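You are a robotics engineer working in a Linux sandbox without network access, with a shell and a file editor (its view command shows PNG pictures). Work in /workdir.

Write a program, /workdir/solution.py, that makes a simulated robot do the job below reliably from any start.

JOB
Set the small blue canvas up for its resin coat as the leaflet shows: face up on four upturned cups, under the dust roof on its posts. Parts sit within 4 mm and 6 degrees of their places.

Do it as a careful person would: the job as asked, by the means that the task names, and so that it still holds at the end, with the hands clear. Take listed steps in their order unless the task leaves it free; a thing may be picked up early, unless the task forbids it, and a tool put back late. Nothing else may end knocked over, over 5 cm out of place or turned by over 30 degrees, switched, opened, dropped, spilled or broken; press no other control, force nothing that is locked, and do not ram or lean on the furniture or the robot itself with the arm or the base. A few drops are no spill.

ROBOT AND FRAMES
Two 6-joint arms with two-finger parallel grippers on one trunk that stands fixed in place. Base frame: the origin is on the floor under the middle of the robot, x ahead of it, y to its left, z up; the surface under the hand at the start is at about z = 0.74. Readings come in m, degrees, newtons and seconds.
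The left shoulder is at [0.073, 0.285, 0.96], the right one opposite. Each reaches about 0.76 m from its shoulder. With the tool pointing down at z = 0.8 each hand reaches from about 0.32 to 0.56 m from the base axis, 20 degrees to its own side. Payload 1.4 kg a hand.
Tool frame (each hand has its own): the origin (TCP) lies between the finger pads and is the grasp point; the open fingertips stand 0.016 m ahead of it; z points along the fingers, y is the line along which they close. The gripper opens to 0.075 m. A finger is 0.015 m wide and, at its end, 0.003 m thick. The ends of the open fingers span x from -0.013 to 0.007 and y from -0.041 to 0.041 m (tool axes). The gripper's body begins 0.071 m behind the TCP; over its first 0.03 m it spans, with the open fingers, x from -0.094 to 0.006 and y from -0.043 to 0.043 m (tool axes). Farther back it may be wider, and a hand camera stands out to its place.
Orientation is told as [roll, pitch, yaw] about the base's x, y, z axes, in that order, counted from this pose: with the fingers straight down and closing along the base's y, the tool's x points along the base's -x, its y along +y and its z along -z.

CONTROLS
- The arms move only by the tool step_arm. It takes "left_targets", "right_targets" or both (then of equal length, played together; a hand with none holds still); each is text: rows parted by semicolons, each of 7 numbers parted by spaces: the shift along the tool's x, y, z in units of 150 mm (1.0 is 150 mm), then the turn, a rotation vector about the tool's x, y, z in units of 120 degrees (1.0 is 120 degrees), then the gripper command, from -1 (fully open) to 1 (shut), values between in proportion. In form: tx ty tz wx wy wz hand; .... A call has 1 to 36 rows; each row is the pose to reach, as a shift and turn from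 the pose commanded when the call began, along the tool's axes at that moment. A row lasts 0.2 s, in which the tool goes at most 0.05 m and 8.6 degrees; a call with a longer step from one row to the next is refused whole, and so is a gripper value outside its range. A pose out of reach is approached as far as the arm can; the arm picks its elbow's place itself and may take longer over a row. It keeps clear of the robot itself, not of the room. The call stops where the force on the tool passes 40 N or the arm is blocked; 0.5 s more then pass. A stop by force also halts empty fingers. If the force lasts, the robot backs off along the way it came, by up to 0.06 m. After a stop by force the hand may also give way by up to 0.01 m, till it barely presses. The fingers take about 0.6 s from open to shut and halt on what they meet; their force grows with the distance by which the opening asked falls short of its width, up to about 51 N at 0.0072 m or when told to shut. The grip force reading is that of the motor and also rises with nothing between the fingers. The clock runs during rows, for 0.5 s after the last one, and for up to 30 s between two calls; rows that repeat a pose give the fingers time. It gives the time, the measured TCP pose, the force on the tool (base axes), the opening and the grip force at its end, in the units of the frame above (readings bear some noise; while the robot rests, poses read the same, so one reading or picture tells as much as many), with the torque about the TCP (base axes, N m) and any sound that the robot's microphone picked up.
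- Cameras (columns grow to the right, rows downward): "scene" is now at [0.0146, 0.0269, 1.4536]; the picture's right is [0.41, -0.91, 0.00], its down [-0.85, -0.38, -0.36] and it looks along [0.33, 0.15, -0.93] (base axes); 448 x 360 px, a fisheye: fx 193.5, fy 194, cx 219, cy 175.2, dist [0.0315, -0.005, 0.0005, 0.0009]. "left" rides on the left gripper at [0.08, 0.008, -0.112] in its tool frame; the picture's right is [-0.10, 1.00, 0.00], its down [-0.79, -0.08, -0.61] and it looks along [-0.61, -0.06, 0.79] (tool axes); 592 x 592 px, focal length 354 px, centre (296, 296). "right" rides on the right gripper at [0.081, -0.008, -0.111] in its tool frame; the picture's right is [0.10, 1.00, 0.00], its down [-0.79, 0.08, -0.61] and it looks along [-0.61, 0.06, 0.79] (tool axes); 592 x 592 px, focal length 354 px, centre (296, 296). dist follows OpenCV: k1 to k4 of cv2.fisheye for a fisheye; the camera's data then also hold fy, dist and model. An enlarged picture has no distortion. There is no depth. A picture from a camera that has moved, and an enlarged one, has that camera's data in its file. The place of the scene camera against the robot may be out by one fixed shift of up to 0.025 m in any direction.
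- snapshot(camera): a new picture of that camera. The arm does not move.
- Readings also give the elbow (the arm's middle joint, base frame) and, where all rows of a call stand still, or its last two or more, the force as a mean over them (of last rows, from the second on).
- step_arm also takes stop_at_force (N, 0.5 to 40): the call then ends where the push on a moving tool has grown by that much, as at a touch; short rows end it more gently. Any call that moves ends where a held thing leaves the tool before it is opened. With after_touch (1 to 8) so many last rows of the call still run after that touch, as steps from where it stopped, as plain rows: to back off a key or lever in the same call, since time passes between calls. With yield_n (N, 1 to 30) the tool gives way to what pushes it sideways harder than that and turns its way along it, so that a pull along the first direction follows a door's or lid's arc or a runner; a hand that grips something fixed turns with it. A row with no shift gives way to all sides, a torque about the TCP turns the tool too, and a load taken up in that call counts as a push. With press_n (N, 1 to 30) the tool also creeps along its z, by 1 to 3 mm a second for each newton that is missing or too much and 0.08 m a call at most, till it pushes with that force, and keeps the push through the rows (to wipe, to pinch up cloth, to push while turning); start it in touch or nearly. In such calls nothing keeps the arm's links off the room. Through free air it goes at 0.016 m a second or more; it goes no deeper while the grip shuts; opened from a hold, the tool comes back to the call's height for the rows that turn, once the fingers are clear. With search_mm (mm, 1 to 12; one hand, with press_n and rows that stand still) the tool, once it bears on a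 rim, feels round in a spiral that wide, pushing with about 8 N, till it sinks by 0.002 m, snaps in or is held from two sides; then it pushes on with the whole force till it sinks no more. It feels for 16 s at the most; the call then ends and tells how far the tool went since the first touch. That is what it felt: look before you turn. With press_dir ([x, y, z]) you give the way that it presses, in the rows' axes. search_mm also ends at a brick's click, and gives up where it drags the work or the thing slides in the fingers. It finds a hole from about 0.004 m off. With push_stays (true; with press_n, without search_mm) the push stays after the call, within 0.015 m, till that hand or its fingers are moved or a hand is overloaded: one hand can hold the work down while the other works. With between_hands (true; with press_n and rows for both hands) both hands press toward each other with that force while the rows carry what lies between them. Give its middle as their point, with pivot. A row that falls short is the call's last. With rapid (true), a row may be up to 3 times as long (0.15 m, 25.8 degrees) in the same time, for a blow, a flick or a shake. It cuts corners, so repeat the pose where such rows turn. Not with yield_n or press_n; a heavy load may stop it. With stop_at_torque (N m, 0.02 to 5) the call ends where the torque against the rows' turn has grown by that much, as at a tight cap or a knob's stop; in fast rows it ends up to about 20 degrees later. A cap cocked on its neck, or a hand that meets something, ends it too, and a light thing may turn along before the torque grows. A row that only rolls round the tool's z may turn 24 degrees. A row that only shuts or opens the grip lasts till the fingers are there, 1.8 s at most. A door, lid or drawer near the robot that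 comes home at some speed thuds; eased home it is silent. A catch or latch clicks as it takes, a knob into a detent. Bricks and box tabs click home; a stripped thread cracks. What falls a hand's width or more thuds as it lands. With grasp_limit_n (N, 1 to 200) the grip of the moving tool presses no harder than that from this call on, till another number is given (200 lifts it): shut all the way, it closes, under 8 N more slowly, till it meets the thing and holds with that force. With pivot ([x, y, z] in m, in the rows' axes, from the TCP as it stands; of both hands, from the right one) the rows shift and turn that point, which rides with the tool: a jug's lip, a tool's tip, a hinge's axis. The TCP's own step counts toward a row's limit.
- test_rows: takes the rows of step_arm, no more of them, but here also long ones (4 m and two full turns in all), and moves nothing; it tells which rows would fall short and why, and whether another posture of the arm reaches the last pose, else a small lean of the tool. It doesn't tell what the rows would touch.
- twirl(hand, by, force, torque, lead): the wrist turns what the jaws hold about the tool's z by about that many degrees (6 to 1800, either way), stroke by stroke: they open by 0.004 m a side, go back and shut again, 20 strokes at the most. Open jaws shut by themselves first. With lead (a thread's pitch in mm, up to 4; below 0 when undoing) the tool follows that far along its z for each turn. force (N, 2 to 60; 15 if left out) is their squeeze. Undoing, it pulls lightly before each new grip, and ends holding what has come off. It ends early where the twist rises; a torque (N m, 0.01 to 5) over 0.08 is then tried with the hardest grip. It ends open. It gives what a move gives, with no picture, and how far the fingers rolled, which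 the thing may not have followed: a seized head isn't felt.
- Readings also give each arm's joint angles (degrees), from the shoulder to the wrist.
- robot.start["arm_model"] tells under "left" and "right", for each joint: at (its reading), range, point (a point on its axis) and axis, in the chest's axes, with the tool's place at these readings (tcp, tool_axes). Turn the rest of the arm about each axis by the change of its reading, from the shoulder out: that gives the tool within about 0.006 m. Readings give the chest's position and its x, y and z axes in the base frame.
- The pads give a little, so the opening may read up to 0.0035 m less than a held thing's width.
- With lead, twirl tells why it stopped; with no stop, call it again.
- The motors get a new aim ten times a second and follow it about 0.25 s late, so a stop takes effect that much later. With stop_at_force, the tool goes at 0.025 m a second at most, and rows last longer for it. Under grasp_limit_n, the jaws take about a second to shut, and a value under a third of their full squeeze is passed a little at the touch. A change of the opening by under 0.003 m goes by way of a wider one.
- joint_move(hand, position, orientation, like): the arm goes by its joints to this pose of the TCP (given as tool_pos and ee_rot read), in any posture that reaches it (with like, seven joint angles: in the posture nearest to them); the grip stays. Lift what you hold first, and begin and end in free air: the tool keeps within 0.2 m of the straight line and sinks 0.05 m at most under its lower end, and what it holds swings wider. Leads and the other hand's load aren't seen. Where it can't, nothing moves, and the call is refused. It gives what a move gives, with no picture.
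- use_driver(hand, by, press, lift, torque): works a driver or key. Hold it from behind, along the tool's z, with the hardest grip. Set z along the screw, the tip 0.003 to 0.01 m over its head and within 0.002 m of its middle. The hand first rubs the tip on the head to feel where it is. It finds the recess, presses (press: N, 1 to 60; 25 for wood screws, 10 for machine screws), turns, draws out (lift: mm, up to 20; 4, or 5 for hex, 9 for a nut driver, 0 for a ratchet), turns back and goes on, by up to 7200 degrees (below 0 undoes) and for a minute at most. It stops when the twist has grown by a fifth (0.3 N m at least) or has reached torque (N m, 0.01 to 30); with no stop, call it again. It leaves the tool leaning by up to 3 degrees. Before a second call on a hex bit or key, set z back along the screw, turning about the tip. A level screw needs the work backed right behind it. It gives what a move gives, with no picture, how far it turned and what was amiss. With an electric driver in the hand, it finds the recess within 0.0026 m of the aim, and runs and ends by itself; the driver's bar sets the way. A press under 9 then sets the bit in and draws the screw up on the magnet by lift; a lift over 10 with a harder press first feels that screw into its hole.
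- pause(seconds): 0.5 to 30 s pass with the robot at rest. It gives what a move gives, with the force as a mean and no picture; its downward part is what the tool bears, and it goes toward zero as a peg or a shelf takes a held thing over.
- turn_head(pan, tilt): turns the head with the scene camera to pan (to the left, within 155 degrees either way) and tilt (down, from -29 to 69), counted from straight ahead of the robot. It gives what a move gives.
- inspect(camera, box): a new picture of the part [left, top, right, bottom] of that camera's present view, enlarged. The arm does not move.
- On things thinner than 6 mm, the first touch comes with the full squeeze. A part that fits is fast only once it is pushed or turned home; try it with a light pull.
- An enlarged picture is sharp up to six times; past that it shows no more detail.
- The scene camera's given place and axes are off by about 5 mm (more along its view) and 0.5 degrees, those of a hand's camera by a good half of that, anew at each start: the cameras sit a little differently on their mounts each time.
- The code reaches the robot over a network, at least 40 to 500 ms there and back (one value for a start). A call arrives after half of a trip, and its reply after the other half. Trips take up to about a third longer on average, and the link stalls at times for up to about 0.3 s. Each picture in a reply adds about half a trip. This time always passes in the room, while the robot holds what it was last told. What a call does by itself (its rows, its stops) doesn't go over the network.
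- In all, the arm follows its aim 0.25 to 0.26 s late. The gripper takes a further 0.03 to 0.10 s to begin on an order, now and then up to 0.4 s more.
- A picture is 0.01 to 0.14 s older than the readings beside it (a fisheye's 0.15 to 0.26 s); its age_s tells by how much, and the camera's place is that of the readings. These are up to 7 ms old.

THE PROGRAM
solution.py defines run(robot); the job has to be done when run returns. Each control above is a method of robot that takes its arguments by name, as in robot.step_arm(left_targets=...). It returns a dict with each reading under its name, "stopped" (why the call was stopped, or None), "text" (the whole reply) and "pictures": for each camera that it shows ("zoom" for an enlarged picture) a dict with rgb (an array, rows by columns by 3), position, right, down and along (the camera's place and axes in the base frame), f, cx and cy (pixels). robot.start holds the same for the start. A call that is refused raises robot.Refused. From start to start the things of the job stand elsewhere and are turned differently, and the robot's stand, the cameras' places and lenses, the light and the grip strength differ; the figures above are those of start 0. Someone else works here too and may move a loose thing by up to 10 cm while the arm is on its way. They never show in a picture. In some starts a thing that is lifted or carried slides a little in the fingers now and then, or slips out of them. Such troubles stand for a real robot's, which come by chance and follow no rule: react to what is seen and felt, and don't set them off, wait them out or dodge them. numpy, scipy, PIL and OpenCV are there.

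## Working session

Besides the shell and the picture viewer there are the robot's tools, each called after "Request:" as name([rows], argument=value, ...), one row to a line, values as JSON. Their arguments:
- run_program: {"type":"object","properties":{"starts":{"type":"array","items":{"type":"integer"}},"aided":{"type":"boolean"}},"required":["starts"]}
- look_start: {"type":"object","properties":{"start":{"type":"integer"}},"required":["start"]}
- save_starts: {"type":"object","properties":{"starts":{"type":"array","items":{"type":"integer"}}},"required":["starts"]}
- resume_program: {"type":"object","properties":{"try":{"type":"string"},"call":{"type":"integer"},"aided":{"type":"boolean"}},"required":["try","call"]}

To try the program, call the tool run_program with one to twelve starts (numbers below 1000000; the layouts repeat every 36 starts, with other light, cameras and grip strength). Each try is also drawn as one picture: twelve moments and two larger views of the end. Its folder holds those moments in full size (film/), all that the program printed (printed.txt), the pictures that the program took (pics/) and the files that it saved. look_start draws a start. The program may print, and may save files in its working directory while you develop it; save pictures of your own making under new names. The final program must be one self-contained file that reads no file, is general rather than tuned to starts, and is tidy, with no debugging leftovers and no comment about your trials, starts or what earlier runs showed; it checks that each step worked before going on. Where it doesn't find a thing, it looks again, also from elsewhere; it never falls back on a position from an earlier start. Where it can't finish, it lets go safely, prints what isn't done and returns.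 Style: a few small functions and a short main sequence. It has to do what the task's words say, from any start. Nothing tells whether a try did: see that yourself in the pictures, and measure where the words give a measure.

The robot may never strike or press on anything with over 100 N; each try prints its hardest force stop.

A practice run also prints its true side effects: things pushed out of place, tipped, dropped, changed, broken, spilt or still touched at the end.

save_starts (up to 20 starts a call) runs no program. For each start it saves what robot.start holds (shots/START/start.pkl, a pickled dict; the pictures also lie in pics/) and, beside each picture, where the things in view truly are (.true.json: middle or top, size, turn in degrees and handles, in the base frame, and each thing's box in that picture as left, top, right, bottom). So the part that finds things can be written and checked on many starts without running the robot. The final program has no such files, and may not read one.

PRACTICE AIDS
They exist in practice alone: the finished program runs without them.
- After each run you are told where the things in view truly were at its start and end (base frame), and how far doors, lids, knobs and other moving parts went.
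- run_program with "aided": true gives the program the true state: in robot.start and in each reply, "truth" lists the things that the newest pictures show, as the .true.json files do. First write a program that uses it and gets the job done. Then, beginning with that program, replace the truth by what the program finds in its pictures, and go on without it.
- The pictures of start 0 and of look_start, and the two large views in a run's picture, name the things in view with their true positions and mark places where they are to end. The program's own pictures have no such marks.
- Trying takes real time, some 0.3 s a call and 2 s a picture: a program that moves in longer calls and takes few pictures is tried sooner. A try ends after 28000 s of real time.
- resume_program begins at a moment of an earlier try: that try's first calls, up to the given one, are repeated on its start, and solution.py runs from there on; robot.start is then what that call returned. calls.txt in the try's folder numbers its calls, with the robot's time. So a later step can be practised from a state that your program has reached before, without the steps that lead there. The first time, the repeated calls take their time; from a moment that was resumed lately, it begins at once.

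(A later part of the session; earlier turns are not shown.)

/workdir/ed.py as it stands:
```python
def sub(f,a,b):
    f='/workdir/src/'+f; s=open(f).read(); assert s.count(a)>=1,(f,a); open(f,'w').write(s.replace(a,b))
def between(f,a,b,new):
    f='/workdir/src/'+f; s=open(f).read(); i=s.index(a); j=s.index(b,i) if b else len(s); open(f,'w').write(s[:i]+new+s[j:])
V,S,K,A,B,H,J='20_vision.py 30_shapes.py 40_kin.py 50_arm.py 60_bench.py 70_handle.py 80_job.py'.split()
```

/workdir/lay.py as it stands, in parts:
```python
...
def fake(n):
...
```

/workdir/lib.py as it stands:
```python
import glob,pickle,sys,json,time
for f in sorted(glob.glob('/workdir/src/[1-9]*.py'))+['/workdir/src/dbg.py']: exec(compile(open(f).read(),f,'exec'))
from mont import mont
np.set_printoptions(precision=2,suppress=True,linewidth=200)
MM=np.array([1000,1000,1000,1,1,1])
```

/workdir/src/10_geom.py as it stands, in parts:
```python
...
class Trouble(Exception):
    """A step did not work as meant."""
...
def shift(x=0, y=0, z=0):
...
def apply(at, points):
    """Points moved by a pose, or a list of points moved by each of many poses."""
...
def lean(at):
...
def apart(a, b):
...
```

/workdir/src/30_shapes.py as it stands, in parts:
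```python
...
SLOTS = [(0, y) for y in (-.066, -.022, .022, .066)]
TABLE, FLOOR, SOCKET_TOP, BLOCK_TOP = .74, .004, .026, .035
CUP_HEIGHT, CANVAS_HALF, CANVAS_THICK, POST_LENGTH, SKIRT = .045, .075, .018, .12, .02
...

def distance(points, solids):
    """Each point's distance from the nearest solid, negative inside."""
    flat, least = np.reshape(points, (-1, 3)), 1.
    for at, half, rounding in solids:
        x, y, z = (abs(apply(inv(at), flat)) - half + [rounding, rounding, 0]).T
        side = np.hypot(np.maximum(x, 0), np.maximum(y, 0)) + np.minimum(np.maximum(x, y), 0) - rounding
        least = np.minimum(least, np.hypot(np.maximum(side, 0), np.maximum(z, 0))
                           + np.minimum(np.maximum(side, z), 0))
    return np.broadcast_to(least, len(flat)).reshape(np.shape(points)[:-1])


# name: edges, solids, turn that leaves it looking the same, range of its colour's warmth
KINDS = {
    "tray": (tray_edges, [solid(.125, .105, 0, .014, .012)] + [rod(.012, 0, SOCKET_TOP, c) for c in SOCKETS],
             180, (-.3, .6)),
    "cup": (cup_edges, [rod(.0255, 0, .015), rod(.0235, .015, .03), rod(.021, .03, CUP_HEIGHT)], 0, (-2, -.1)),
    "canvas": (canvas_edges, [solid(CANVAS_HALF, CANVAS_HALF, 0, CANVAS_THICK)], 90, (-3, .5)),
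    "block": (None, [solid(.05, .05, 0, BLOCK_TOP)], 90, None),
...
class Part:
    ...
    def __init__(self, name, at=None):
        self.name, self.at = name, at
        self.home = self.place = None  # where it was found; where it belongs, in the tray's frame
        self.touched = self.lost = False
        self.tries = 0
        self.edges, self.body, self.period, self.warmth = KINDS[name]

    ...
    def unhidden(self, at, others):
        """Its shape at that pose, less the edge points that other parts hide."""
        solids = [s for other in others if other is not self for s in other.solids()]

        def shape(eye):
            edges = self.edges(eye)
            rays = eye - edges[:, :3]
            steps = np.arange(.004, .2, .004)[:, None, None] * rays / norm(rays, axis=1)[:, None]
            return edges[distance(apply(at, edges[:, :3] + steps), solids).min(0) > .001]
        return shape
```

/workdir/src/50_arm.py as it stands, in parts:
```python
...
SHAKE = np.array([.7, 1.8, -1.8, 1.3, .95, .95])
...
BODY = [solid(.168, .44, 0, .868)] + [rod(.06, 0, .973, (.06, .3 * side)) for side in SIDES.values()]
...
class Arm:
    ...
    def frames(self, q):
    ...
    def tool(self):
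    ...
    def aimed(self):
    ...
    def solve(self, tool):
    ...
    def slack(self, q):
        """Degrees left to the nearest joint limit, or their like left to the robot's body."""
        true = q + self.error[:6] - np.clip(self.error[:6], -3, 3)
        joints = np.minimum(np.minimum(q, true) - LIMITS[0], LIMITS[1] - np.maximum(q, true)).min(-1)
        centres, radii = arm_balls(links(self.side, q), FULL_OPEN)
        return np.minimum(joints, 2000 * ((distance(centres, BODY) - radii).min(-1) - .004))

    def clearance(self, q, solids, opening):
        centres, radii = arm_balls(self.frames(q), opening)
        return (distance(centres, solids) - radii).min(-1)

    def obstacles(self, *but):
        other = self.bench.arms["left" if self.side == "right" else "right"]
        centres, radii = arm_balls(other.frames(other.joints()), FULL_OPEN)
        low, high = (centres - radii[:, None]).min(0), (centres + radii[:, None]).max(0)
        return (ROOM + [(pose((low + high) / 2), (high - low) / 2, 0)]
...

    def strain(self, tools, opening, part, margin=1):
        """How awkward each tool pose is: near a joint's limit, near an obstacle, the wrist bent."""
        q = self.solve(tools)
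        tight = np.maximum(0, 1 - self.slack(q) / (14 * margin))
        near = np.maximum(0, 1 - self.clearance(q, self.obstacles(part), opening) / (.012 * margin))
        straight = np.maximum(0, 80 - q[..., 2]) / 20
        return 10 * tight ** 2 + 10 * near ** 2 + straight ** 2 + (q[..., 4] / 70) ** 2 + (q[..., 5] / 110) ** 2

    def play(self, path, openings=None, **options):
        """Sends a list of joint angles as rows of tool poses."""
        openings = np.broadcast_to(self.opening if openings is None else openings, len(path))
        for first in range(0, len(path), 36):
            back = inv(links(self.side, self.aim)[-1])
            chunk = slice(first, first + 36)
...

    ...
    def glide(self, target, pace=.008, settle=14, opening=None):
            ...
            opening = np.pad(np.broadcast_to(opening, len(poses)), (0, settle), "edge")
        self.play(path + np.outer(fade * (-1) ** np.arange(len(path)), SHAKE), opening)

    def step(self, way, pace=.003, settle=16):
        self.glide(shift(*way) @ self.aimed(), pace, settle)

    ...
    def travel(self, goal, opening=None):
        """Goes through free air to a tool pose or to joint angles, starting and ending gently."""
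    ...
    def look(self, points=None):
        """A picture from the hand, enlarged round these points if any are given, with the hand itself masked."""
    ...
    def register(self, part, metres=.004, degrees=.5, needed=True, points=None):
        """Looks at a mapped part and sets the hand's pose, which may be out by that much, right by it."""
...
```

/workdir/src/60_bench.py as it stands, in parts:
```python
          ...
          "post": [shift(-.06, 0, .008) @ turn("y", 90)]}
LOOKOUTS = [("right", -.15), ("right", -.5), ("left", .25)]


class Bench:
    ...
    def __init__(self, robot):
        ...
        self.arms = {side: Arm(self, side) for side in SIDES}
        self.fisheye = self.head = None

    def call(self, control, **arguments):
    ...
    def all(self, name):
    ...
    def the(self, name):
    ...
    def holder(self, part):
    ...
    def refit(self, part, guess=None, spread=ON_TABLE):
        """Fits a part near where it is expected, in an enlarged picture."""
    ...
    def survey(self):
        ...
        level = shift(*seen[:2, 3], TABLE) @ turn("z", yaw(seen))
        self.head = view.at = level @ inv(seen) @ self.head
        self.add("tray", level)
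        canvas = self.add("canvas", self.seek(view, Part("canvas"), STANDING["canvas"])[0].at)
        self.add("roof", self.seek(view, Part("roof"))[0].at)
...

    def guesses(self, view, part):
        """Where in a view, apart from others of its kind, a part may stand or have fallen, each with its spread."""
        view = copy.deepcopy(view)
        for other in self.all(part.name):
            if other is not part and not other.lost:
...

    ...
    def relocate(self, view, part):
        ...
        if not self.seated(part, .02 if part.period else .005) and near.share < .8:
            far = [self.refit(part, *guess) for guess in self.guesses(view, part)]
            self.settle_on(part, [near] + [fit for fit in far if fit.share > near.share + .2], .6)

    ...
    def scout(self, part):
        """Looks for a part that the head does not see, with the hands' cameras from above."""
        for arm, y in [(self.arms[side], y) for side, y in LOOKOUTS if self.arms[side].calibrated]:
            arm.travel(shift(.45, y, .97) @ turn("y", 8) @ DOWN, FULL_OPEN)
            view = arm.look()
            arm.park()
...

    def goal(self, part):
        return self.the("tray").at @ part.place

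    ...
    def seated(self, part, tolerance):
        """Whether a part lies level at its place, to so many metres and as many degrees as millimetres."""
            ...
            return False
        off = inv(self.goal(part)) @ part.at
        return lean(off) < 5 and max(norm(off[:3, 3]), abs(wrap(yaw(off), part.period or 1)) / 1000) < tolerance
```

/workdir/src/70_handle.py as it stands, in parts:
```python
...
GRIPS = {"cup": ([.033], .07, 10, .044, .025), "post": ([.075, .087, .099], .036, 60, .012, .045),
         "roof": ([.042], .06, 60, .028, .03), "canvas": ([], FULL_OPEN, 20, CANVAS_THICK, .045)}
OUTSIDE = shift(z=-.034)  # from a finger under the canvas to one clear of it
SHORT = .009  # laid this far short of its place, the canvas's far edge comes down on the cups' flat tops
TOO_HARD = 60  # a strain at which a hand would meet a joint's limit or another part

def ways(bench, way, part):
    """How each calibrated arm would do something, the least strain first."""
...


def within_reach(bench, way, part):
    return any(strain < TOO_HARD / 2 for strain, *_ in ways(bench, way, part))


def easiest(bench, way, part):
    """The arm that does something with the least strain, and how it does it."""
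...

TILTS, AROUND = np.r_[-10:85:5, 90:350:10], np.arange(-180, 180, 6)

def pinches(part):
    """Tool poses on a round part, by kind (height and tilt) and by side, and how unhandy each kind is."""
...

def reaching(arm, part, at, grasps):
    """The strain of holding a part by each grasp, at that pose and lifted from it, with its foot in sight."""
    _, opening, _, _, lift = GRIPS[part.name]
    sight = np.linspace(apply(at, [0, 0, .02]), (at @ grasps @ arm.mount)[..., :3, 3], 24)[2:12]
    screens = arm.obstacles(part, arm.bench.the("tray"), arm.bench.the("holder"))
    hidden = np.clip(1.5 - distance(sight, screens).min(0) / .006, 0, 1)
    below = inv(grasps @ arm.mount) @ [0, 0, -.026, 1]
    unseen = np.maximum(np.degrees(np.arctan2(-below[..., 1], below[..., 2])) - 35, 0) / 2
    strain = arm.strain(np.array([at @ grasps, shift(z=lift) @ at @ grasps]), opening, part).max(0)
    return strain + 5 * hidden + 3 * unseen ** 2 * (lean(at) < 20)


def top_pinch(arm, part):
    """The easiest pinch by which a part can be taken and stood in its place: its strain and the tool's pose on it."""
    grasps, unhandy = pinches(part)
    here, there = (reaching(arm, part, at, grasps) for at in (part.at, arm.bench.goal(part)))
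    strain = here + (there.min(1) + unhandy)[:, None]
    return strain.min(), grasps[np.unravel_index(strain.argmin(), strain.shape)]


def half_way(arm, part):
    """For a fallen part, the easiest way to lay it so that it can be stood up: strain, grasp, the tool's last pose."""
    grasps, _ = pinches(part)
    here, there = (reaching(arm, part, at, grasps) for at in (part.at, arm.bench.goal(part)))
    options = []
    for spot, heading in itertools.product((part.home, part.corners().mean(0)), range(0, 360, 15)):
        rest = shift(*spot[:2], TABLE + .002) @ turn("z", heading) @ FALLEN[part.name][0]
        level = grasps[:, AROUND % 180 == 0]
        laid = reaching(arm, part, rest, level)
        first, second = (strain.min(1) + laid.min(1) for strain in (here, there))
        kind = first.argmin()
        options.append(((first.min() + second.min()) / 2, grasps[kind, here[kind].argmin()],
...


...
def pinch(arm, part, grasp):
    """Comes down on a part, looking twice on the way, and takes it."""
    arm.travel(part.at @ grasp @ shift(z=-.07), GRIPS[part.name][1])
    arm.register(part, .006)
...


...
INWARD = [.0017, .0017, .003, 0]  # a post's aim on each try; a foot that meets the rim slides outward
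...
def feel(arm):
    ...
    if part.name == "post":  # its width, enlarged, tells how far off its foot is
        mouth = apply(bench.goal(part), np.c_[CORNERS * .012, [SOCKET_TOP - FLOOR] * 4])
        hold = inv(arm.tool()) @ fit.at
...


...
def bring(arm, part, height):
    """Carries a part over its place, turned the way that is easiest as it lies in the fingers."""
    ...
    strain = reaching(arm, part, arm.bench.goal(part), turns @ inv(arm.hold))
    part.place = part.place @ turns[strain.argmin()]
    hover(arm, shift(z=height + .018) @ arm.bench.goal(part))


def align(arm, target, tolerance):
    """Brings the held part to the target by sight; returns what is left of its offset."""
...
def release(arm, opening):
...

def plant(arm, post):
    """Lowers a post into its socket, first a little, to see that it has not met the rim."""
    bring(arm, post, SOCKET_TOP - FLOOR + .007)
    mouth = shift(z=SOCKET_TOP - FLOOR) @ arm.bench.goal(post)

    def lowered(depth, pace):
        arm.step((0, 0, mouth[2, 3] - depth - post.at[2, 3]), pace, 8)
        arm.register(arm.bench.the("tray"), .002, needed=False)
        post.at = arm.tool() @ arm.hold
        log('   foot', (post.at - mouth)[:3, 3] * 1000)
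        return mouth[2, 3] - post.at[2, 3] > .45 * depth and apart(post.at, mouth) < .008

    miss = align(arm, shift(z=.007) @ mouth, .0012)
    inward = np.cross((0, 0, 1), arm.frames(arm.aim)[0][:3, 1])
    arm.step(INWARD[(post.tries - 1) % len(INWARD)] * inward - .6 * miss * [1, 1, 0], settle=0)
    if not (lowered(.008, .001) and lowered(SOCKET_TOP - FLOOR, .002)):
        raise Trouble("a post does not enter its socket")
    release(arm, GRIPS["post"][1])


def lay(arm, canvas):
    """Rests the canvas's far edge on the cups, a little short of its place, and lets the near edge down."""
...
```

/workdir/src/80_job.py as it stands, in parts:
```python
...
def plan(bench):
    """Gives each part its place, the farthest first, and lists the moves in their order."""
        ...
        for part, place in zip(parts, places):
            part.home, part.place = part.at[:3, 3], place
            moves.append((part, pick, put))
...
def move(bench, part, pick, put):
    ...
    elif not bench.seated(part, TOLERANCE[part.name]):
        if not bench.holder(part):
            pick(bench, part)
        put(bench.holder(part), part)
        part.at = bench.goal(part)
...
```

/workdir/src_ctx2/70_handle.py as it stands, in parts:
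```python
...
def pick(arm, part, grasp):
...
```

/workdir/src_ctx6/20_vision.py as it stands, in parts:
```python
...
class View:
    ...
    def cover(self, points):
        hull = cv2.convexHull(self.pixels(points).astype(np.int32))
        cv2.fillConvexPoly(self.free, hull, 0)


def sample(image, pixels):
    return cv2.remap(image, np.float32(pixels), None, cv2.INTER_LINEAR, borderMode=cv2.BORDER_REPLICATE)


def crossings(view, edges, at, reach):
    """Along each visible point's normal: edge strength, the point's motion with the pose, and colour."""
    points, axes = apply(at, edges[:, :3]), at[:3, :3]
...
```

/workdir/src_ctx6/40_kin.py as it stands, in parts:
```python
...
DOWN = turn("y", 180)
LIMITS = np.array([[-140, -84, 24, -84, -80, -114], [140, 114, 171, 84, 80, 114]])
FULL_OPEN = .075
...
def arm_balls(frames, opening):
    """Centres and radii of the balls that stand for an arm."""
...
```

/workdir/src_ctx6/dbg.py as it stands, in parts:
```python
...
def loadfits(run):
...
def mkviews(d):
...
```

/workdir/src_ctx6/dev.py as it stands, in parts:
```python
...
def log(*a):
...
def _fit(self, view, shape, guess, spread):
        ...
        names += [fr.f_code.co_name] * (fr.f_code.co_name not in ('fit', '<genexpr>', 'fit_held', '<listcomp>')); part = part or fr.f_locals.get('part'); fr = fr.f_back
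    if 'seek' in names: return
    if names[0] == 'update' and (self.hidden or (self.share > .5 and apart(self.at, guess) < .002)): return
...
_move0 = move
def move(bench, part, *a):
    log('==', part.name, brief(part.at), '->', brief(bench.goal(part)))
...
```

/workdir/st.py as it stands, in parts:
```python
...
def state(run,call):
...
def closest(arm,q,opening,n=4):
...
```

View /workdir/runs/037_start40/film.png

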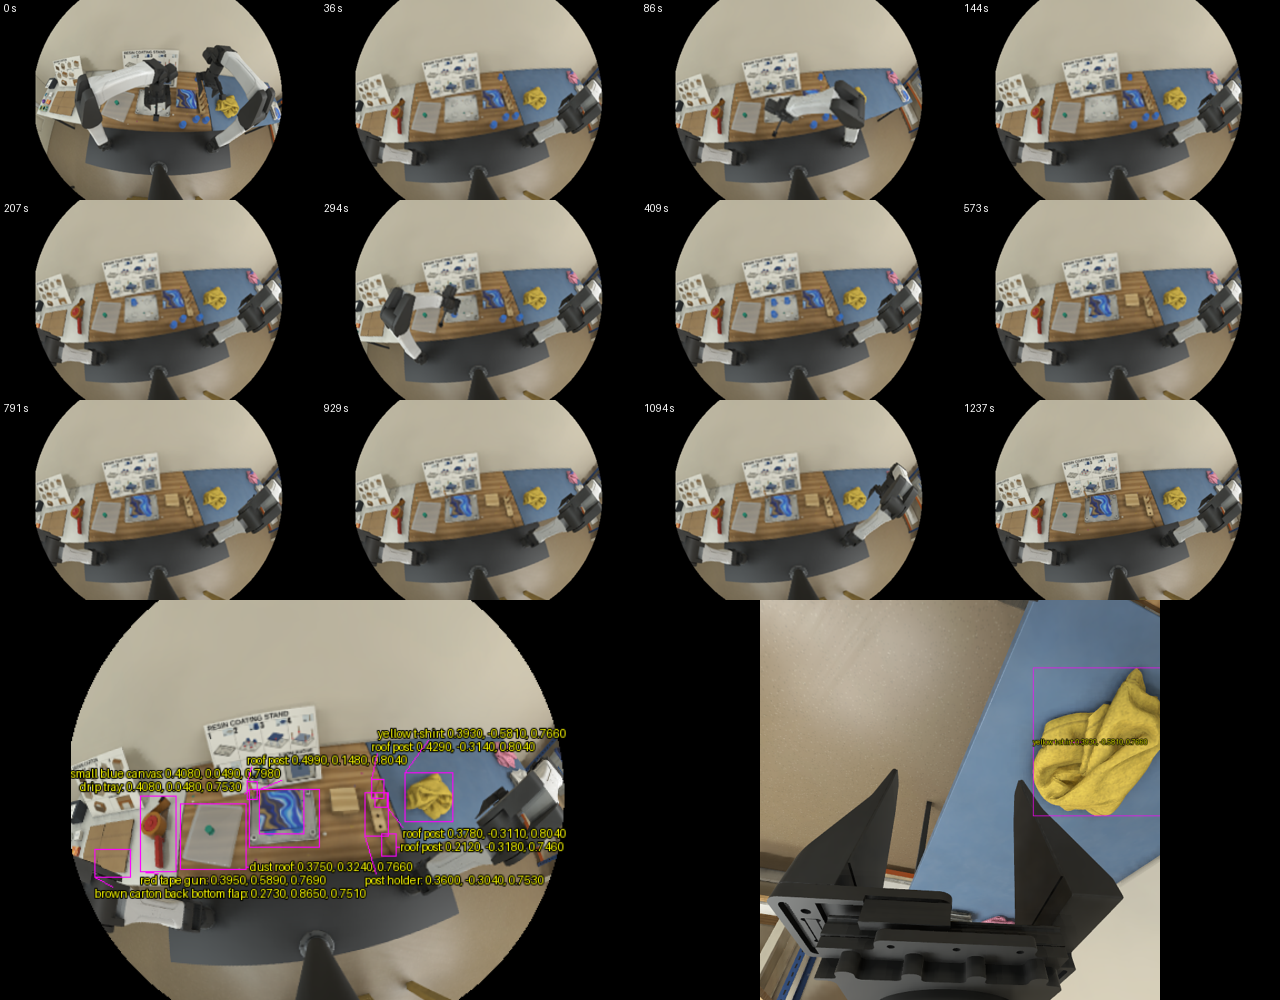

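```bash
cd /workdir && awk -F'[][ ]' '$2>=43 && $2<=76' runs/037_start40/log.txt | grep -v "refit tray" | cut -c1-165; cat > c4.py <<'E'
from st import *
for call in (66,68,70,72):
    b=state('037_start40',call); a=b.arms['right']
    print(call,closest(a,a.aim,.07,3))
E
python3 c4.py
```

```text
[43 105s] == cup [ 653.9 -341.7  740. ] yaw -0.0 lean 0.0 -> [458.5  89.6 744. ] yaw 86.7 lean 0.0
[43 105s]    easiest right 2.6
[44 111s]  pinch/travel r n18 [ 597.9 -350.   834. ] lag [-3.9 -2.8  3.2] q [-6 40 89  8 10 10] w 70.3 g 0.1 F [-3.8, -0.3, 1.0]
[45 111s]   fit25 pinch/register cup sh 1.00 n 60 [ 649.4 -346.1  736.9] yaw -0.1 lean 0.4 d [-4.5 -4.4 -3.1] T [654, -334, 762] -93.0 0 E [-4.3 -4.5 -2.6]
[46 115s]  pinch/glide r n13 [ 627.2 -344.8  800.3] lag [-0.1 -0.3  0.1] q [-6 49 83  6 10 10] w 70.3 g 0.1 F [0.4, 0.5, -0.3]
[47 115s]   fit26 pinch/register cup sh 0.00 n 0 [ 653.9 -341.7  740. ] yaw -0.0 lean 0.0 d [0. 0. 0.] T [665, -234, 762] -98.0 0 E [ -10.8 -100.2    0.5]
[47 115s] TROUBLE the cup is not where it was
[49 120s]  release/grip r n4 [ 627.1 -344.9  800.3] lag [-0.2 -0.4  0.1] q [-6 49 83  6 10 10] w 75.0 g 0.1 F [-2.3, -0.4, 0.2]
[50 123s]  withdraw/glide r n12 [ 593.7 -347.2  834.2] lag [-1.8  0.5 -4.4] q [-7 39 92  7 10 11] w 75.0 g 0.1 F [0.7, -0.2, -1.3]
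[51 128s]  park/travel r n18 [ 124.3 -535.1  996.2] lag [ 2.3  0.1 -5.6] q [-75  -2 101  73   0   0] w 75.0 g 0.1 F [-0.1, 1.7, -3.1]
[57 128s]   fit29 attempt/update cup sh 0.00 n 0 [ 653.9 -341.7  740. ] yaw -0.0 lean 0.0 d [0. 0. 0.] T [665, -234, 762] -98.0 0 E [ -10.7 -100.2    0.5]
[58 128s]   fit30 relocate/refit cup sh 0.00 n 0 [ 653.9 -341.7  740. ] yaw -0.0 lean 0.0 d [0. 0. 0.] T [665, -234, 762] -98.0 0 E [ -10.7 -100.2    0.5]
[59 128s]   fit31 relocate/refit cup sh 0.00 n 0 [ 653.9 -341.7  740. ] yaw -0.0 lean 0.0 d [0. 0. 0.] T [665, -234, 762] -98.0 0 E [ -10.7 -100.2    0.5]
[60 128s]   fit32 relocate/refit cup sh 1.00 n 60 [ 665.3 -242.1  740. ] yaw -0.0 lean 0.0 d [0.8 0.1 0. ] T [665, -234, 762] -98.0 0 E [ 0.7 -0.6  0.5]
[61 128s]   fit33 relocate/refit cup sh 0.00 n 0 [ 396.6 -258.2  740. ] yaw 0.0 lean 0.0 d [0. 0. 0.] T [276, -261, 762] -90.0 0 E [121.   10.3   0.5]
[62 128s]   fit34 relocate/refit cup sh 0.90 n 54 [ 644.7 -234.2  764. ] yaw -21.5 lean 94.2 d [ 0.   0.  -1.5] T [665, -234, 762] -98.0 0 E [ 0.9 -1.   0.3]
[63 128s]   fit35 relocate/refit cup sh 0.00 n 0 [ 367.8 -254.   765.5] yaw -16.3 lean 98.0 d [0. 0. 0.] T [276, -261, 762] -90.0 0 E [113.5   8.2   0.4]
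[64 128s]   fit36 relocate/refit cup sh 0.63 n 38 [ 655.1 -244.5  784.5] yaw 98.0 lean 165.1 d [-2.5 -4.9 -0.5] T [665, -234, 762] -98.0 0 E [-6.8  2.   0.8]
[65 128s]   fit37 relocate/refit cup sh 0.00 n 0 [ 382.5 -250.7  785. ] yaw 0.0 lean 180.0 d [0. 0. 0.] T [276, -261, 762] -90.0 0 E [106.8  17.7   0.5]
[65 128s] == cup [ 665.3 -242.1  740. ] yaw -0.0 lean 0.0 -> [458.4  89.6 744. ] yaw 86.7 lean 0.0
[65 128s]    easiest right 3.0
[66 153s]  pinch/travel r n21 [ 611.3 -262.8  833.4] lag [-4.2 -4.5  2.5] q [ 2 43 84 11 12 12] w 70.0 g 0.1 F [-4.6, -0.4, -1.3]
[67 153s]   fit38 pinch/register cup sh 1.00 n 60 [ 661.9 -245.5  736.8] yaw -0.0 lean 0.4 d [-3.4 -3.5 -3.2] T [665, -234, 762] -98.0 0 E [-2.7 -3.9 -2.7]
[68 157s]  pinch/glide r n14 [ 653.3 -254.   840.8] lag [13.4 -3.7 40.6] q [ 3 48 76 10 10 13] w 70.0 g 0.0 F [-0.9, 0.6, 9.7]
[69 157s]   fit39 pinch/register cup sh 1.00 n 60 [ 665.  -245.5  738.2] yaw -0.3 lean 0.5 d [-0.4 -3.4 -1.8] T [665, -234, 762] -98.0 0 E [ 0.4 -3.9 -1.3]
[70 162s]  pinch/glide r n18 [ 658.1 -244.8  776.7] lag [-0.1 -0.5 -0.5] q [ 4 59 70 10 11 12] w 70.0 g 0.0 F [2.5, 0.4, 0.6]
[71 166s]  take/grip r n8 [ 658.2 -244.2  776.7] lag [-0.   0.2 -0.5] q [ 4 59 70 10 11 12] w 44.7 g 8.5 F [-1.9, -0.5, 0.0]
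[72 169s]  step/glide r n11 [ 654.4 -246.2  796.7] lag [-3.9 -1.8 -5.5] q [ 4 56 69 13 10 12] w 44.7 g 8.7 F [-1.5, -0.7, -0.9]
[73 176s]  hover/travel r n20 [457.2  81.6 818.7] lag [ 4.  -2.3  8. ] q [45 44 87  5  2  0] w 43.4 g 10.0 F [0.7, -0.5, 0.9]
[74 179s]  step/glide r n11 [452.5  83.  809.5] lag [-0.7 -0.9 -1.2] q [45 45 88  5  2  0] w 43.4 g 9.6 F [2.3, 2.1, 0.4]
[75 179s]   fit40 feel/register tray sh 0.88 n 97 [408.4  43.6 742. ] yaw 86.7 lean 0.3 d [2.7 1.1 2. ] T [406, 50, 753] -93.0 0 E [2.7 1.  2. ]
[75 179s]   fit41 feel/find_held cup sh 0.98 n 50 [457.7  89.8 772.5] yaw 26.7 lean 1.3 d [2.8 2.1 2.1] T [457, 97, 795] -66.0 1 E [0.6 0.1 0. ]
[76 179s]   fit42 feel/from_head tray sh 0.90 n 163 [406.1  42.8 740. ] yaw 86.8 lean 0.0 d [0.4 0.2 0. ] T [406, 50, 753] -93.0 0 E [0.4 0.2 0. ]
[76 179s]   fit43 hover/feel cup sh 0.00 n 0 [457.7  89.8 772.5] yaw 26.7 lean 1.3 d [0. 0. 0.] T [457, 97, 795] -66.0 1 E [0.6 0.1 0. ]
66 [(-10, 'post', [87.0, 0.0, -121.0]), (22, 'post', [87.0, 0.0, -121.0]), (45, 'cup', [2.0, 32.0, 10.0])]
68 [(8, 'post', [87.0, -0.0, -121.0]), (11, 'cup', [-3.0, -32.0, 10.0]), (23, 'canvas', [87.0, -0.0, -121.0])]
70 [(2, 'cup', [2.0, -32.0, 10.0]), (11, 'canvas', [87.0, 0.0, -121.0]), (21, 'room', [2.0, 32.0, 10.0])]
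72 [(-3, 'cup', [-3.0, 32.0, 10.0]), (21, 'post', [87.0, 0.0, -121.0]), (26, 'canvas', [87.0, 0.0, -121.0])]
```

```bash
cd /workdir && python3 show.py 037_start40 230 226
```

```text
(no output)
```

View /workdir/pics/m.png

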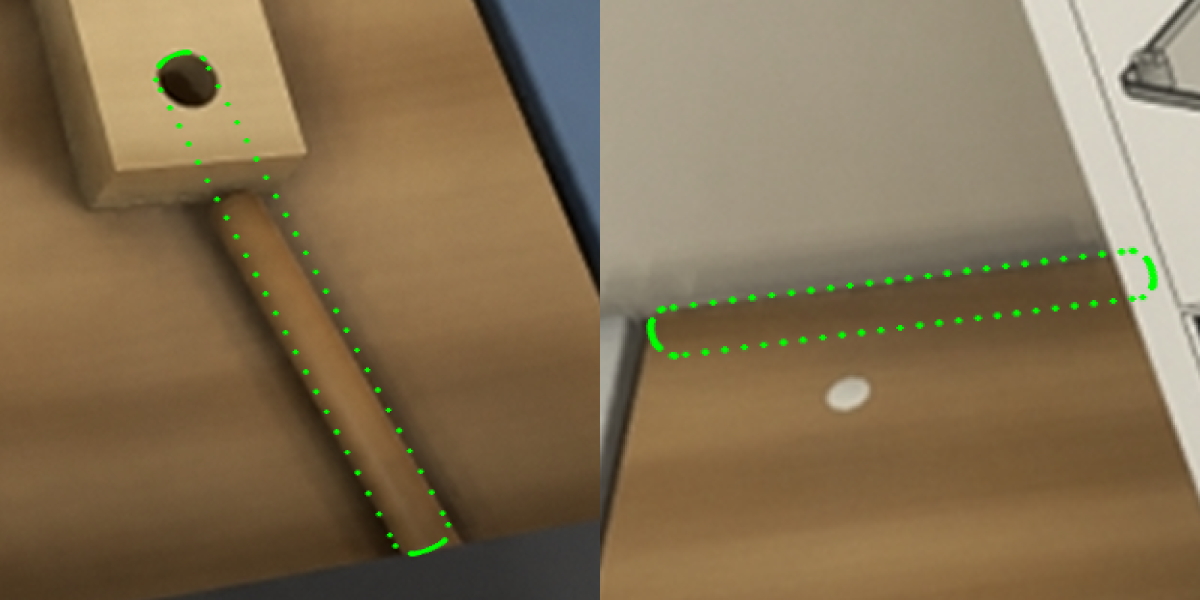

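```bash
cd /workdir && python3 - <<'E'
import sys; sys.path.insert(0,'/workdir')
from ed import *
# clearance
sub(A,'2000 * ((distance(centres, BODY) - radii).min(-1) - .004)','1000 * ((distance(centres, BODY) - radii).min(-1) - .004)')
between(A,'    def clearance(','    def obstacles','''    def clearance(self, q, solids, opening, berth=0):
        """The arm's least distance from some solids, with a wider berth for all but the fingers."""
        centres, radii = arm_balls(self.frames(q), opening)
        return (distance(centres, solids) - radii - berth * (radii > .01)).min(-1)

''')
sub(A,'''        near = np.maximum(0, 1 - self.clearance(q, self.obstacles(part), opening) / (.012 * margin))
''','''        room = self.clearance(q, self.obstacles(part), opening, .016 * (margin - .5))
        near = np.maximum(0, 1 - room / (.012 * margin))
''')
sub(A,'''        self.play(path + np.outer(fade * (-1) ** np.arange(len(path)), SHAKE), opening)
''','''        self.play(path + np.outer(fade * (-1) ** np.arange(len(path)), SHAKE), opening)
        if settle and norm((self.aimed() - self.tool())[:3, 3]) > .03:
            raise Trouble(f"the {self.side} hand has met something")
''')
between(H,'def ways(','TILTS, AROUND','''def ways(bench, way, *what):
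    """How each calibrated arm would do something, the least strain first."""
    arms = [arm for arm in bench.arms.values() if arm.calibrated]
    options = [(strain, arm, *how) for arm in arms for strain, *how in [way(arm, *what)]]
    return sorted(options + [(TOO_HARD,)], key=lambda option: option[0])


def least_strain(bench, way, *what):
    return ways(bench, way, *what)[0][0]


def easiest(bench, way, part):
    """The arm that does something with the least strain, and how it does it."""
    _, *how = ways(bench, way, part)[0]
    if not how:
        raise Trouble(f"no arm gets at the {part.name}")
    log('   easiest', how[0].side, round(_, 1))
    return how


''')
between(H,'def reaching(','def half_way','''def reaching(arm, part, at, grasps):
    """The strain of each grasp on a part at that pose: coming, holding and lifting, with its foot in sight."""
    _, opening, _, _, lift = GRIPS[part.name]
    sight = np.linspace(apply(at, [0, 0, .02]), (at @ grasps @ arm.mount)[..., :3, 3], 24)[2:12]
    screens = arm.obstacles(part, arm.bench.the("tray"), arm.bench.the("holder"))
    hidden = np.clip(1.5 - distance(sight, screens).min(0) / .008, 0, 1.5)
    below = inv(grasps @ arm.mount) @ [0, 0, -.026, 1]
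    unseen = np.maximum(np.degrees(np.arctan2(-below[..., 1], below[..., 2])) - 35, 0) * (lean(at) < 20)
    tools = [shift(z=lift) @ at @ grasps] + [at @ grasps @ shift(z=-back) for back in np.linspace(0, APPROACH, 4)]
    return arm.strain(np.array(tools), opening, part).max(0) + 6 * hidden ** 2 + .7 * unseen ** 2


def top_pinch(arm, part, *ends):
    """The easiest pinch that takes a part to its goal, or between two poses: its strain and the tool's pose on it."""
    grasps, unhandy = pinches(part)
    here, there = (reaching(arm, part, at, grasps) for at in ends or (part.at, arm.bench.goal(part)))
    strain = here + (there.min(1) + unhandy)[:, None]
    return strain.min(), grasps[np.unravel_index(strain.argmin(), strain.shape)]


def next_socket(bench, post):
    """A post's own socket or, if that is easier, a free one in which it can change hands."""
    def strain(place):
        stops = [post.at, tray @ place] + [tray @ post.place] * (place is not post.place)
        return sum(least_strain(bench, top_pinch, post, *ends) for ends in zip(stops, stops[1:]))
    tray = bench.the("tray").at
    free = [other.place for other in bench.all("post") if not bench.seated(other, .02)]
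    return min(free, key=strain) if strain(post.place) > 4 else post.place


''')
sub(H,'OUTSIDE = shift','APPROACH = .07  # the length of the straight way to a pinch\nOUTSIDE = shift')
sub(H,'shift(z=-.07), GRIPS','shift(z=-APPROACH), GRIPS')
sub(H,'    part.place = part.place @ turns[strain.argmin()]','    part.stop = part.stop @ turns[strain.argmin()]')
between(H,'def plant(','def lay(','''def plant(arm, post):
    """Lowers a post into its socket, at first by little, to see that it has not met the rim."""
    bring(arm, post, SOCKET_DEPTH + .007)
    mouth = shift(z=SOCKET_DEPTH) @ arm.bench.goal(post)
    miss = align(arm, shift(z=.007) @ mouth, .0012)
    inward = np.cross((0, 0, 1), arm.frames(arm.aim)[0][:3, 1]) * INWARD[(post.tries - 1) % len(INWARD)]
    for aside in (inward - .6 * miss, -.5 * inward, 0 * inward, 0 * inward):
        sunk = (mouth - post.at)[2, 3]
        depth, pace, play = (SOCKET_DEPTH, .002, .008) if sunk > .0035 else (.007, .001, .003)
        if apart(post.at, mouth) > play or sunk > SOCKET_DEPTH - .004:
            break
        arm.step((*aside[:2], sunk - depth), pace, 8)
        arm.register(arm.bench.the("tray"), .002, needed=False)
        post.at = arm.tool() @ arm.hold
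        log('   foot', (post.at - mouth)[:3, 3] * 1000)
    if apart(post.at, mouth) > .008 or (mouth - post.at)[2, 3] < SOCKET_DEPTH / 2:
        raise Trouble("a post does not enter its socket")
    release(arm, GRIPS["post"][1])


''')
sub(H,'[SOCKET_TOP - FLOOR] * 4','[SOCKET_DEPTH] * 4')
sub(S,'TABLE, FLOOR, SOCKET_TOP, BLOCK_TOP = .74, .004, .026, .035','TABLE, FLOOR, SOCKET_DEPTH, SOCKET_TOP, BLOCK_TOP = .74, .004, .022, .026, .035')
sub(S,'''        self.home = self.place = None  # where it was found; where it belongs, in the tray's frame
''','''        self.home = None  # where it was found
        self.place = self.stop = None  # where it belongs and where it is taken next, in the tray's frame
''')
sub(B,'return self.the("tray").at @ part.place','return self.the("tray").at @ part.stop')
sub(B,'off = inv(self.goal(part)) @ part.at','off = inv(self.the("tray").at @ part.place) @ part.at')
sub(J,'part.home, part.place = part.at[:3, 3], place','part.home, part.place, part.stop = part.at[:3, 3], place, place')
sub(J,'''        if not bench.holder(part):
            pick(bench, part)''','''        if not bench.holder(part):
            part.stop = next_socket(bench, part) if part.name == "post" else part.place
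            pick(bench, part)''')
sub(J,'def move(','''def within_reach(bench, way, part):
    return least_strain(bench, way, part) < TOO_HARD / 2


def move(''')
# looking
sub(B,'''LOOKOUTS = [("right", -.15), ("right", -.5), ("left", .25)]
''','')
between(B,'        for arm, y in [(self.arms','            view = arm.look()','''        for arm, swing in itertools.product(self.arms.values(), (-30, 30)):
            arm.travel(np.r_[swing, arm.rest[1:]], FULL_OPEN)
''')
sub(B,'''        self.fisheye = self.head = None
''','''        self.fisheye = self.head = self.first = None  # the head camera's lens, pose and first overview
''')
sub(B,'''        self.head = view.at = level @ inv(seen) @ self.head
''','''        self.head = view.at = level @ inv(seen) @ self.head
        self.first = view
''')
sub(B,'''        view = copy.deepcopy(view)
        for other in''','''        for other in''')
sub(B,'self.refit(part, *guess) for guess in self.guesses(view, part)]','self.refit(part, *guess) for guess in self.guesses(view.changed_since(self.first), part)]')
sub(V,'''        cv2.fillConvexPoly(self.free, hull, 0)
''','''        cv2.fillConvexPoly(self.free, hull, 0)

    def changed_since(self, earlier):
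        """A copy in which all is covered that looks as it did in an earlier view."""
        view, change = copy.copy(self), cv2.blur(self.tone - earlier.tone, (3, 3))
        changed = norm(change - np.median(change, (0, 1)), axis=2) > .12
        view.free = self.free & cv2.dilate(np.uint8(changed), np.ones((21, 21)))
        return view
''')
sub('dev.py',"    if 'seek' in names: return","    if 'seek' in names or (names[0] == 'find_held' and sys._getframe(2).f_code.co_name == '<genexpr>' and self.share < .55): return")
E
cat > c5.py <<'E'
from st import *
F=loadfits('037_start40')
ov=[d for d in F.values() if d['by'][0]=='update']
print([d['n'] for d in ov])
v0=mkviews(ov[0])[0]; v1=mkviews(F[286])[0]
c=v1.changed_since(v0)
cv2.imwrite('pics/m.png',np.uint8(v1.rgb*(.4+.6*c.free[...,None]))[...,::-1])
E
python3 c5.py
```

```text
[29, 50, 57, 64, 71, 78, 83, 98, 105, 112, 133, 154, 188, 191, 194, 208, 225, 263, 286, 302, 315, 328, 335, 342, 355, 368, 381, 394, 407, 420]
```

View /workdir/pics/m.png

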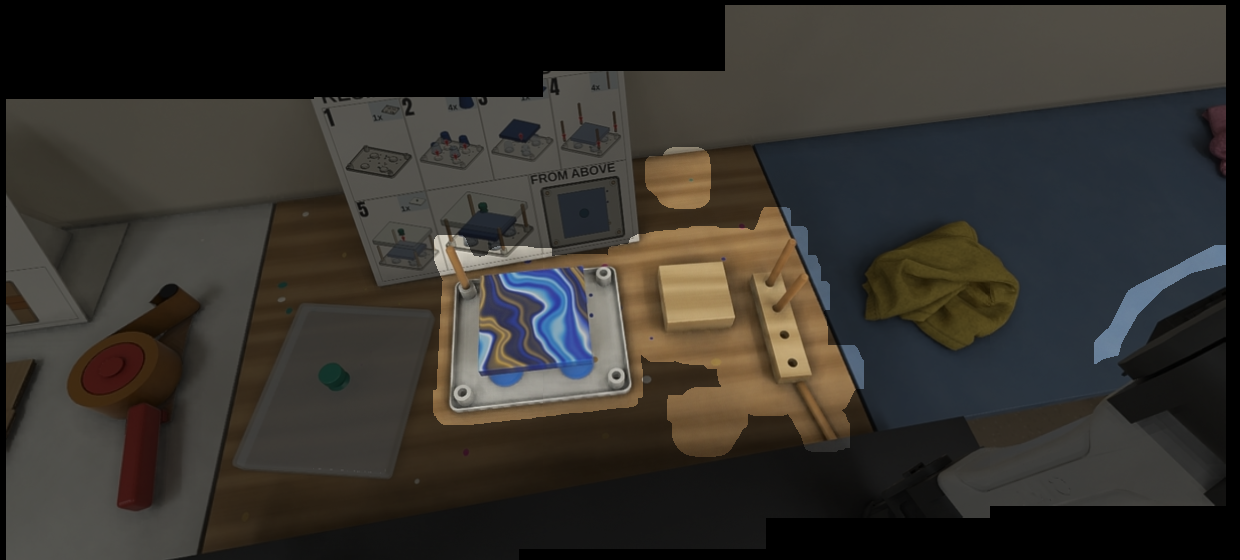

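```bash
cd /workdir && cat > c1.py <<'E'
from lay import *
from multiprocessing import Pool
def one(a):
    n,dx=a
    b=fake(n); o=''; t0=time.time()
    if not b.all("holder"): return ''
    for part,pick,put in plan(b):
        while not b.seated(part,.001):
            if part.name!='canvas':
                part.stop=next_socket(b,part) if part.name=='post' else part.place
                w=ways(b,top_pinch,part)[0]
                o+=f" {part.name[0]}:"+(f"{w[1].side[0]}{w[0]:.0f}/{lean(w[2]@DOWN):.0f}" if len(w)>1 else 'XXX')+'>'*(part.stop is not part.place)
            part.at=b.goal(part)
    return f"{n} {(b.the('tray').at[:2,3]*1000).round()} {o} {time.time()-t0:.0f}s"
with Pool(4) as p:
    for o in p.imap(one,[(n,0) for n in range(24)]): print(o,flush=True)
E
nproc; OMP_NUM_THREADS=1 timeout 570 python3 c1.py
```

```text
2
0 [410.   6.]  c:r2/25 c:r1/15 c:r1/10 c:r1/0 p:r2/5> p:l2/20 p:r2/20 p:r2/20 p:r2/20 r:l1/20 332s
1 [ 519. -250.]  c:r1/25 c:r1/20 c:r1/5 c:r1/5 p:r3/35 p:r3/35 p:r3/35 p:r4/40 r:r2/25 167s
2 [429.  34.]  c:r2/35 c:r1/20 c:r1/20 c:r1/5 p:r2/10> p:l2/25 p:r3/30 p:r2/25 p:r2/25 r:l1/20 332s
3 [504. -33.]  c:r3/35 c:r2/30 c:r1/20 c:r1/10 p:r2/10> p:l3/40 p:r3/35 p:r3/30 p:r3/35 r:l3/40 316s
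4 [406.  50.]  c:r3/40 c:l2/10 c:r1/20 c:r1/5 p:r2/10> p:l2/15 p:r3/30 p:r2/20 p:r2/10 r:l1/15 307s
```

```bash
cd /workdir && python3 - <<'E'
import sys; sys.path.insert(0,'/workdir')
from ed import *
between(A,'    def strain(','    def play(','''    def strain(self, tools, opening, part, margin=1):
        """How awkward each tool pose is: near a joint's limit, near an obstacle, the wrist bent."""
        q = self.solve(tools)
        possible = np.all((q > LIMITS[0] - 5) & (q < LIMITS[1] + 5), -1)
        q, strain = q[possible], np.full(possible.shape, 1e3)
        tight = np.maximum(0, 1 - self.slack(q) / (14 * margin))
        room = self.clearance(q, self.obstacles(part), opening, .016 * (margin - .5))
        near = np.maximum(0, 1 - room / (.012 * margin))
        straight = np.maximum(0, 80 - q[:, 2]) / 20
        strain[possible] = 10 * tight ** 2 + 10 * near ** 2 + straight ** 2 + norm(q[:, 4:] / [70, 110], axis=1) ** 2
        return strain

''')
sub(H,'np.arange(-180, 180, 6)','np.arange(-180, 180, 9)')
between(S,'def distance(','# name: edges','''def distance(points, solids):
    """Each point's distance from the nearest solid, negative inside."""
    flat = np.float32(np.reshape(points, (-1, 3)).T)
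    least = np.ones_like(flat[0])
    for at, half, rounding in solids:
        back, core = np.float32(inv(at)), np.float32(half - [rounding, rounding, 0])
        x, y, z = abs(back[:3, :3] @ flat + back[:3, 3:]) - core[:, None]
        least = np.minimum(least, beyond(beyond(x, y) - np.float32(rounding), z))
    return least.reshape(np.shape(points)[:-1])


def beyond(a, b):
    """The signed distance from a corner, given those from its two sides."""
    return np.sqrt(np.maximum(a, 0) ** 2 + np.maximum(b, 0) ** 2) + np.minimum(np.maximum(a, b), 0)


''')
E
sed -i 's/Pool(4)/Pool(2)/' c1.py; OMP_NUM_THREADS=1 timeout 570 python3 c1.py
```

```text
0 [410.   6.]  c:r2/25 c:r1/15 c:r1/10 c:r1/0 p:r2/5> p:l2/20 p:r2/20 p:r2/20 p:r2/20 r:l1/20 8s
1 [ 519. -250.]  c:r1/25 c:r1/20 c:r1/5 c:r1/5 p:r3/35 p:r3/35 p:r3/35 p:r4/40 r:r2/25 2s
2 [429.  34.]  c:r2/35 c:r1/20 c:r1/20 c:r1/5 p:r2/10> p:l2/25 p:r3/30 p:r2/25 p:r2/25 r:l1/20 7s
3 [504. -33.]  c:r3/35 c:r2/30 c:r1/20 c:r1/10 p:r2/10> p:l3/40 p:r3/35 p:r3/25 p:r3/35 r:l3/40 5s
4 [406.  50.]  c:r3/40 c:l2/10 c:r1/20 c:r1/5 p:r2/10> p:l2/15 p:r3/30 p:r2/20 p:r2/10 r:l1/15 8s
5 [485. -47.]  c:r2/35 c:r1/20 c:r1/15 c:r1/5 p:r2/15> p:l3/40 p:r2/25 p:r3/30 p:r3/35 r:l3/35 6s
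6 [507. -16.]  c:r27/35 c:r2/30 c:r1/25 c:r1/10 p:r2/10> p:l3/40 p:r3/35 p:r3/30 p:r3/30 r:l2/35 5s
7 [430.  93.]  c:r3/40 c:l1/20 c:r2/25 c:r1/10 p:r2/15> p:l2/15 p:r3/40 p:r3/30 p:r2/25 r:l1/15 7s
8 [ 473. -119.]  c:r22/50 c:r1/15 c:r1/10 c:r1/0 p:r4/40 p:r3/30 p:r3/35 p:r4/45 r:l3/45 3s
9 [416.  63.]  c:l2/30 c:r1/20 c:l1/20 c:r1/10 p:r2/15> p:l2/15 p:r3/30 p:r2/25 p:r2/25 r:l1/15 8s
10 [484. -26.]  c:r2/35 c:r2/25 c:r1/15 c:r1/10 p:r2/5> p:l3/35 p:r3/35 p:r2/25 p:r3/30 r:l2/35 6s
11 [468. -35.]  c:r25/35 c:r1/20 c:r1/20 c:r1/5 p:r2/15> p:l3/35 p:r2/25 p:r2/25 p:r3/35 r:l2/35 7s
12 [409. -43.]  c:r1/20 c:r1/5 c:r1/5 c:r1/5 p:r4/40 p:r2/15 p:r2/15 p:r2/15 r:l2/25 4s
13 [398.  61.]  c:l2/30 c:r1/20 c:l1/15 c:r1/5 p:r2/10> p:l2/10 p:r3/30 p:r2/20 p:r2/20 r:l1/15 9s

15 [452.  55.]  c:l2/25 c:r2/25 c:l1/15 c:r1/10 p:r2/10> p:l2/20 p:r3/35 p:r3/30 p:r2/20 r:l1/20 8s
16 [ 492. -290.]  c:r1/20 c:r1/15 c:r1/0 c:r1/0 p:r3/30 p:r3/35 p:r4/40 p:r5/45 r:r1/20 2s
17 [369.  59.]  c:l1/25 c:r1/15 c:r1/10 c:r1/5 p:r2/10> p:l2/10 p:r3/30 p:r2/15 p:r2/15 r:l1/10 9s
18 [401.  61.]  c:l1/20 c:r1/20 c:r1/20 c:r1/5 p:r2/10> p:l2/15 p:r3/30 p:r2/25 p:r2/25 r:l1/15 8s
19 [ 486. -105.]  c:r2/25 c:r1/20 c:r1/10 c:r1/5 p:r4/40 p:r2/25 p:r3/30 p:r4/40 r:l3/45 5s
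20 [454. -35.]  c:r2/30 c:r1/15 c:r1/15 c:r1/5 p:r2/5> p:l3/35 p:r2/25 p:r2/20 p:r2/25 r:l2/30 8s
21 [364.  26.]  c:r1/25 c:r1/10 c:r1/5 c:r1/5 p:r2/10> p:l2/10 p:r2/20 p:r2/15 p:r2/10 r:l1/10 9s
```

```bash
cd /workdir && cat > c6.py <<'E'
from st import *
for n in (6,8,11):
    b=fake(n); part=plan(b)[0][0]; a=b.arms['right']
    f=lambda p:(p.at[:2,3]*1000).round()
    print(n,f(part),'canvas',f(b.the('canvas')),'posts',*[f(p) for p in b.all('post')],'leaf',f(b.the('leaflet')))
    G,u=pinches(part); here=reaching(a,part,part.at,G); there=reaching(a,part,b.goal(part),G)
    print(' here',here.min(1).round(),'\n there',there.min(1).round())
    s,g=top_pinch(a,part)
    for d in (0,.035,.07):
        q=a.solve(part.at@g@shift(z=-d)); print('  ',q.round(),[c for c in closest(a,q,.07,3) if c[1]!='cup'])
E
python3 c6.py
```

```text
6 [ 688. -302.] canvas [ 556. -245.] posts [ 470. -367.] [ 514. -372.] [ 558. -376.] [ 601. -380.] leaf [737.  85.]
 here [1000. 1000. 1000. 1000. 1000. 1000. 1000. 1000. 1000.   24.   49.   62.   68.   77.   89.  101.] 
 there [1000. 1000. 1000. 1000. 1000. 1000. 1000. 1000.    3.    1.    0.    0.    3.   30.   82.  135.]
   [-1. 72. 41. 33.  6.  8.] [(10, 'canvas', [87.0, 0.0, -121.0]), (21, 'room', [2.0, 32.0, 10.0])]
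   [-2. 63. 53. 30.  6.  9.] [(15, 'post', [87.0, 0.0, -121.0]), (19, 'canvas', [2.0, 34.0, -3.0])]
   [-2. 55. 62. 29.  6.  9.] [(15, 'post', [1.0, -51.0, -55.0]), (18, 'post', [87.0, -0.0, -121.0]), (23, 'post', [87.0, -0.0, -121.0])]Traceback (most recent call last):
  File "/workdir/c6.py", line 5, in <module>
    print(n,f(part),'canvas',f(b.the('canvas')),'posts',*[f(p) for p in b.all('post')],'leaf',f(b.the('leaflet')))
                                                                                                ~~~~~^^^^^^^^^^^
  File "/workdir/src/60_bench.py", line 33, in the
    return self.all(name)[0]
           ~~~~~~~~~~~~~~^^^
IndexError: list index out of range
```

```bash
cd /workdir && ./build.sh src/dev.py
```

```text
(no output)
```

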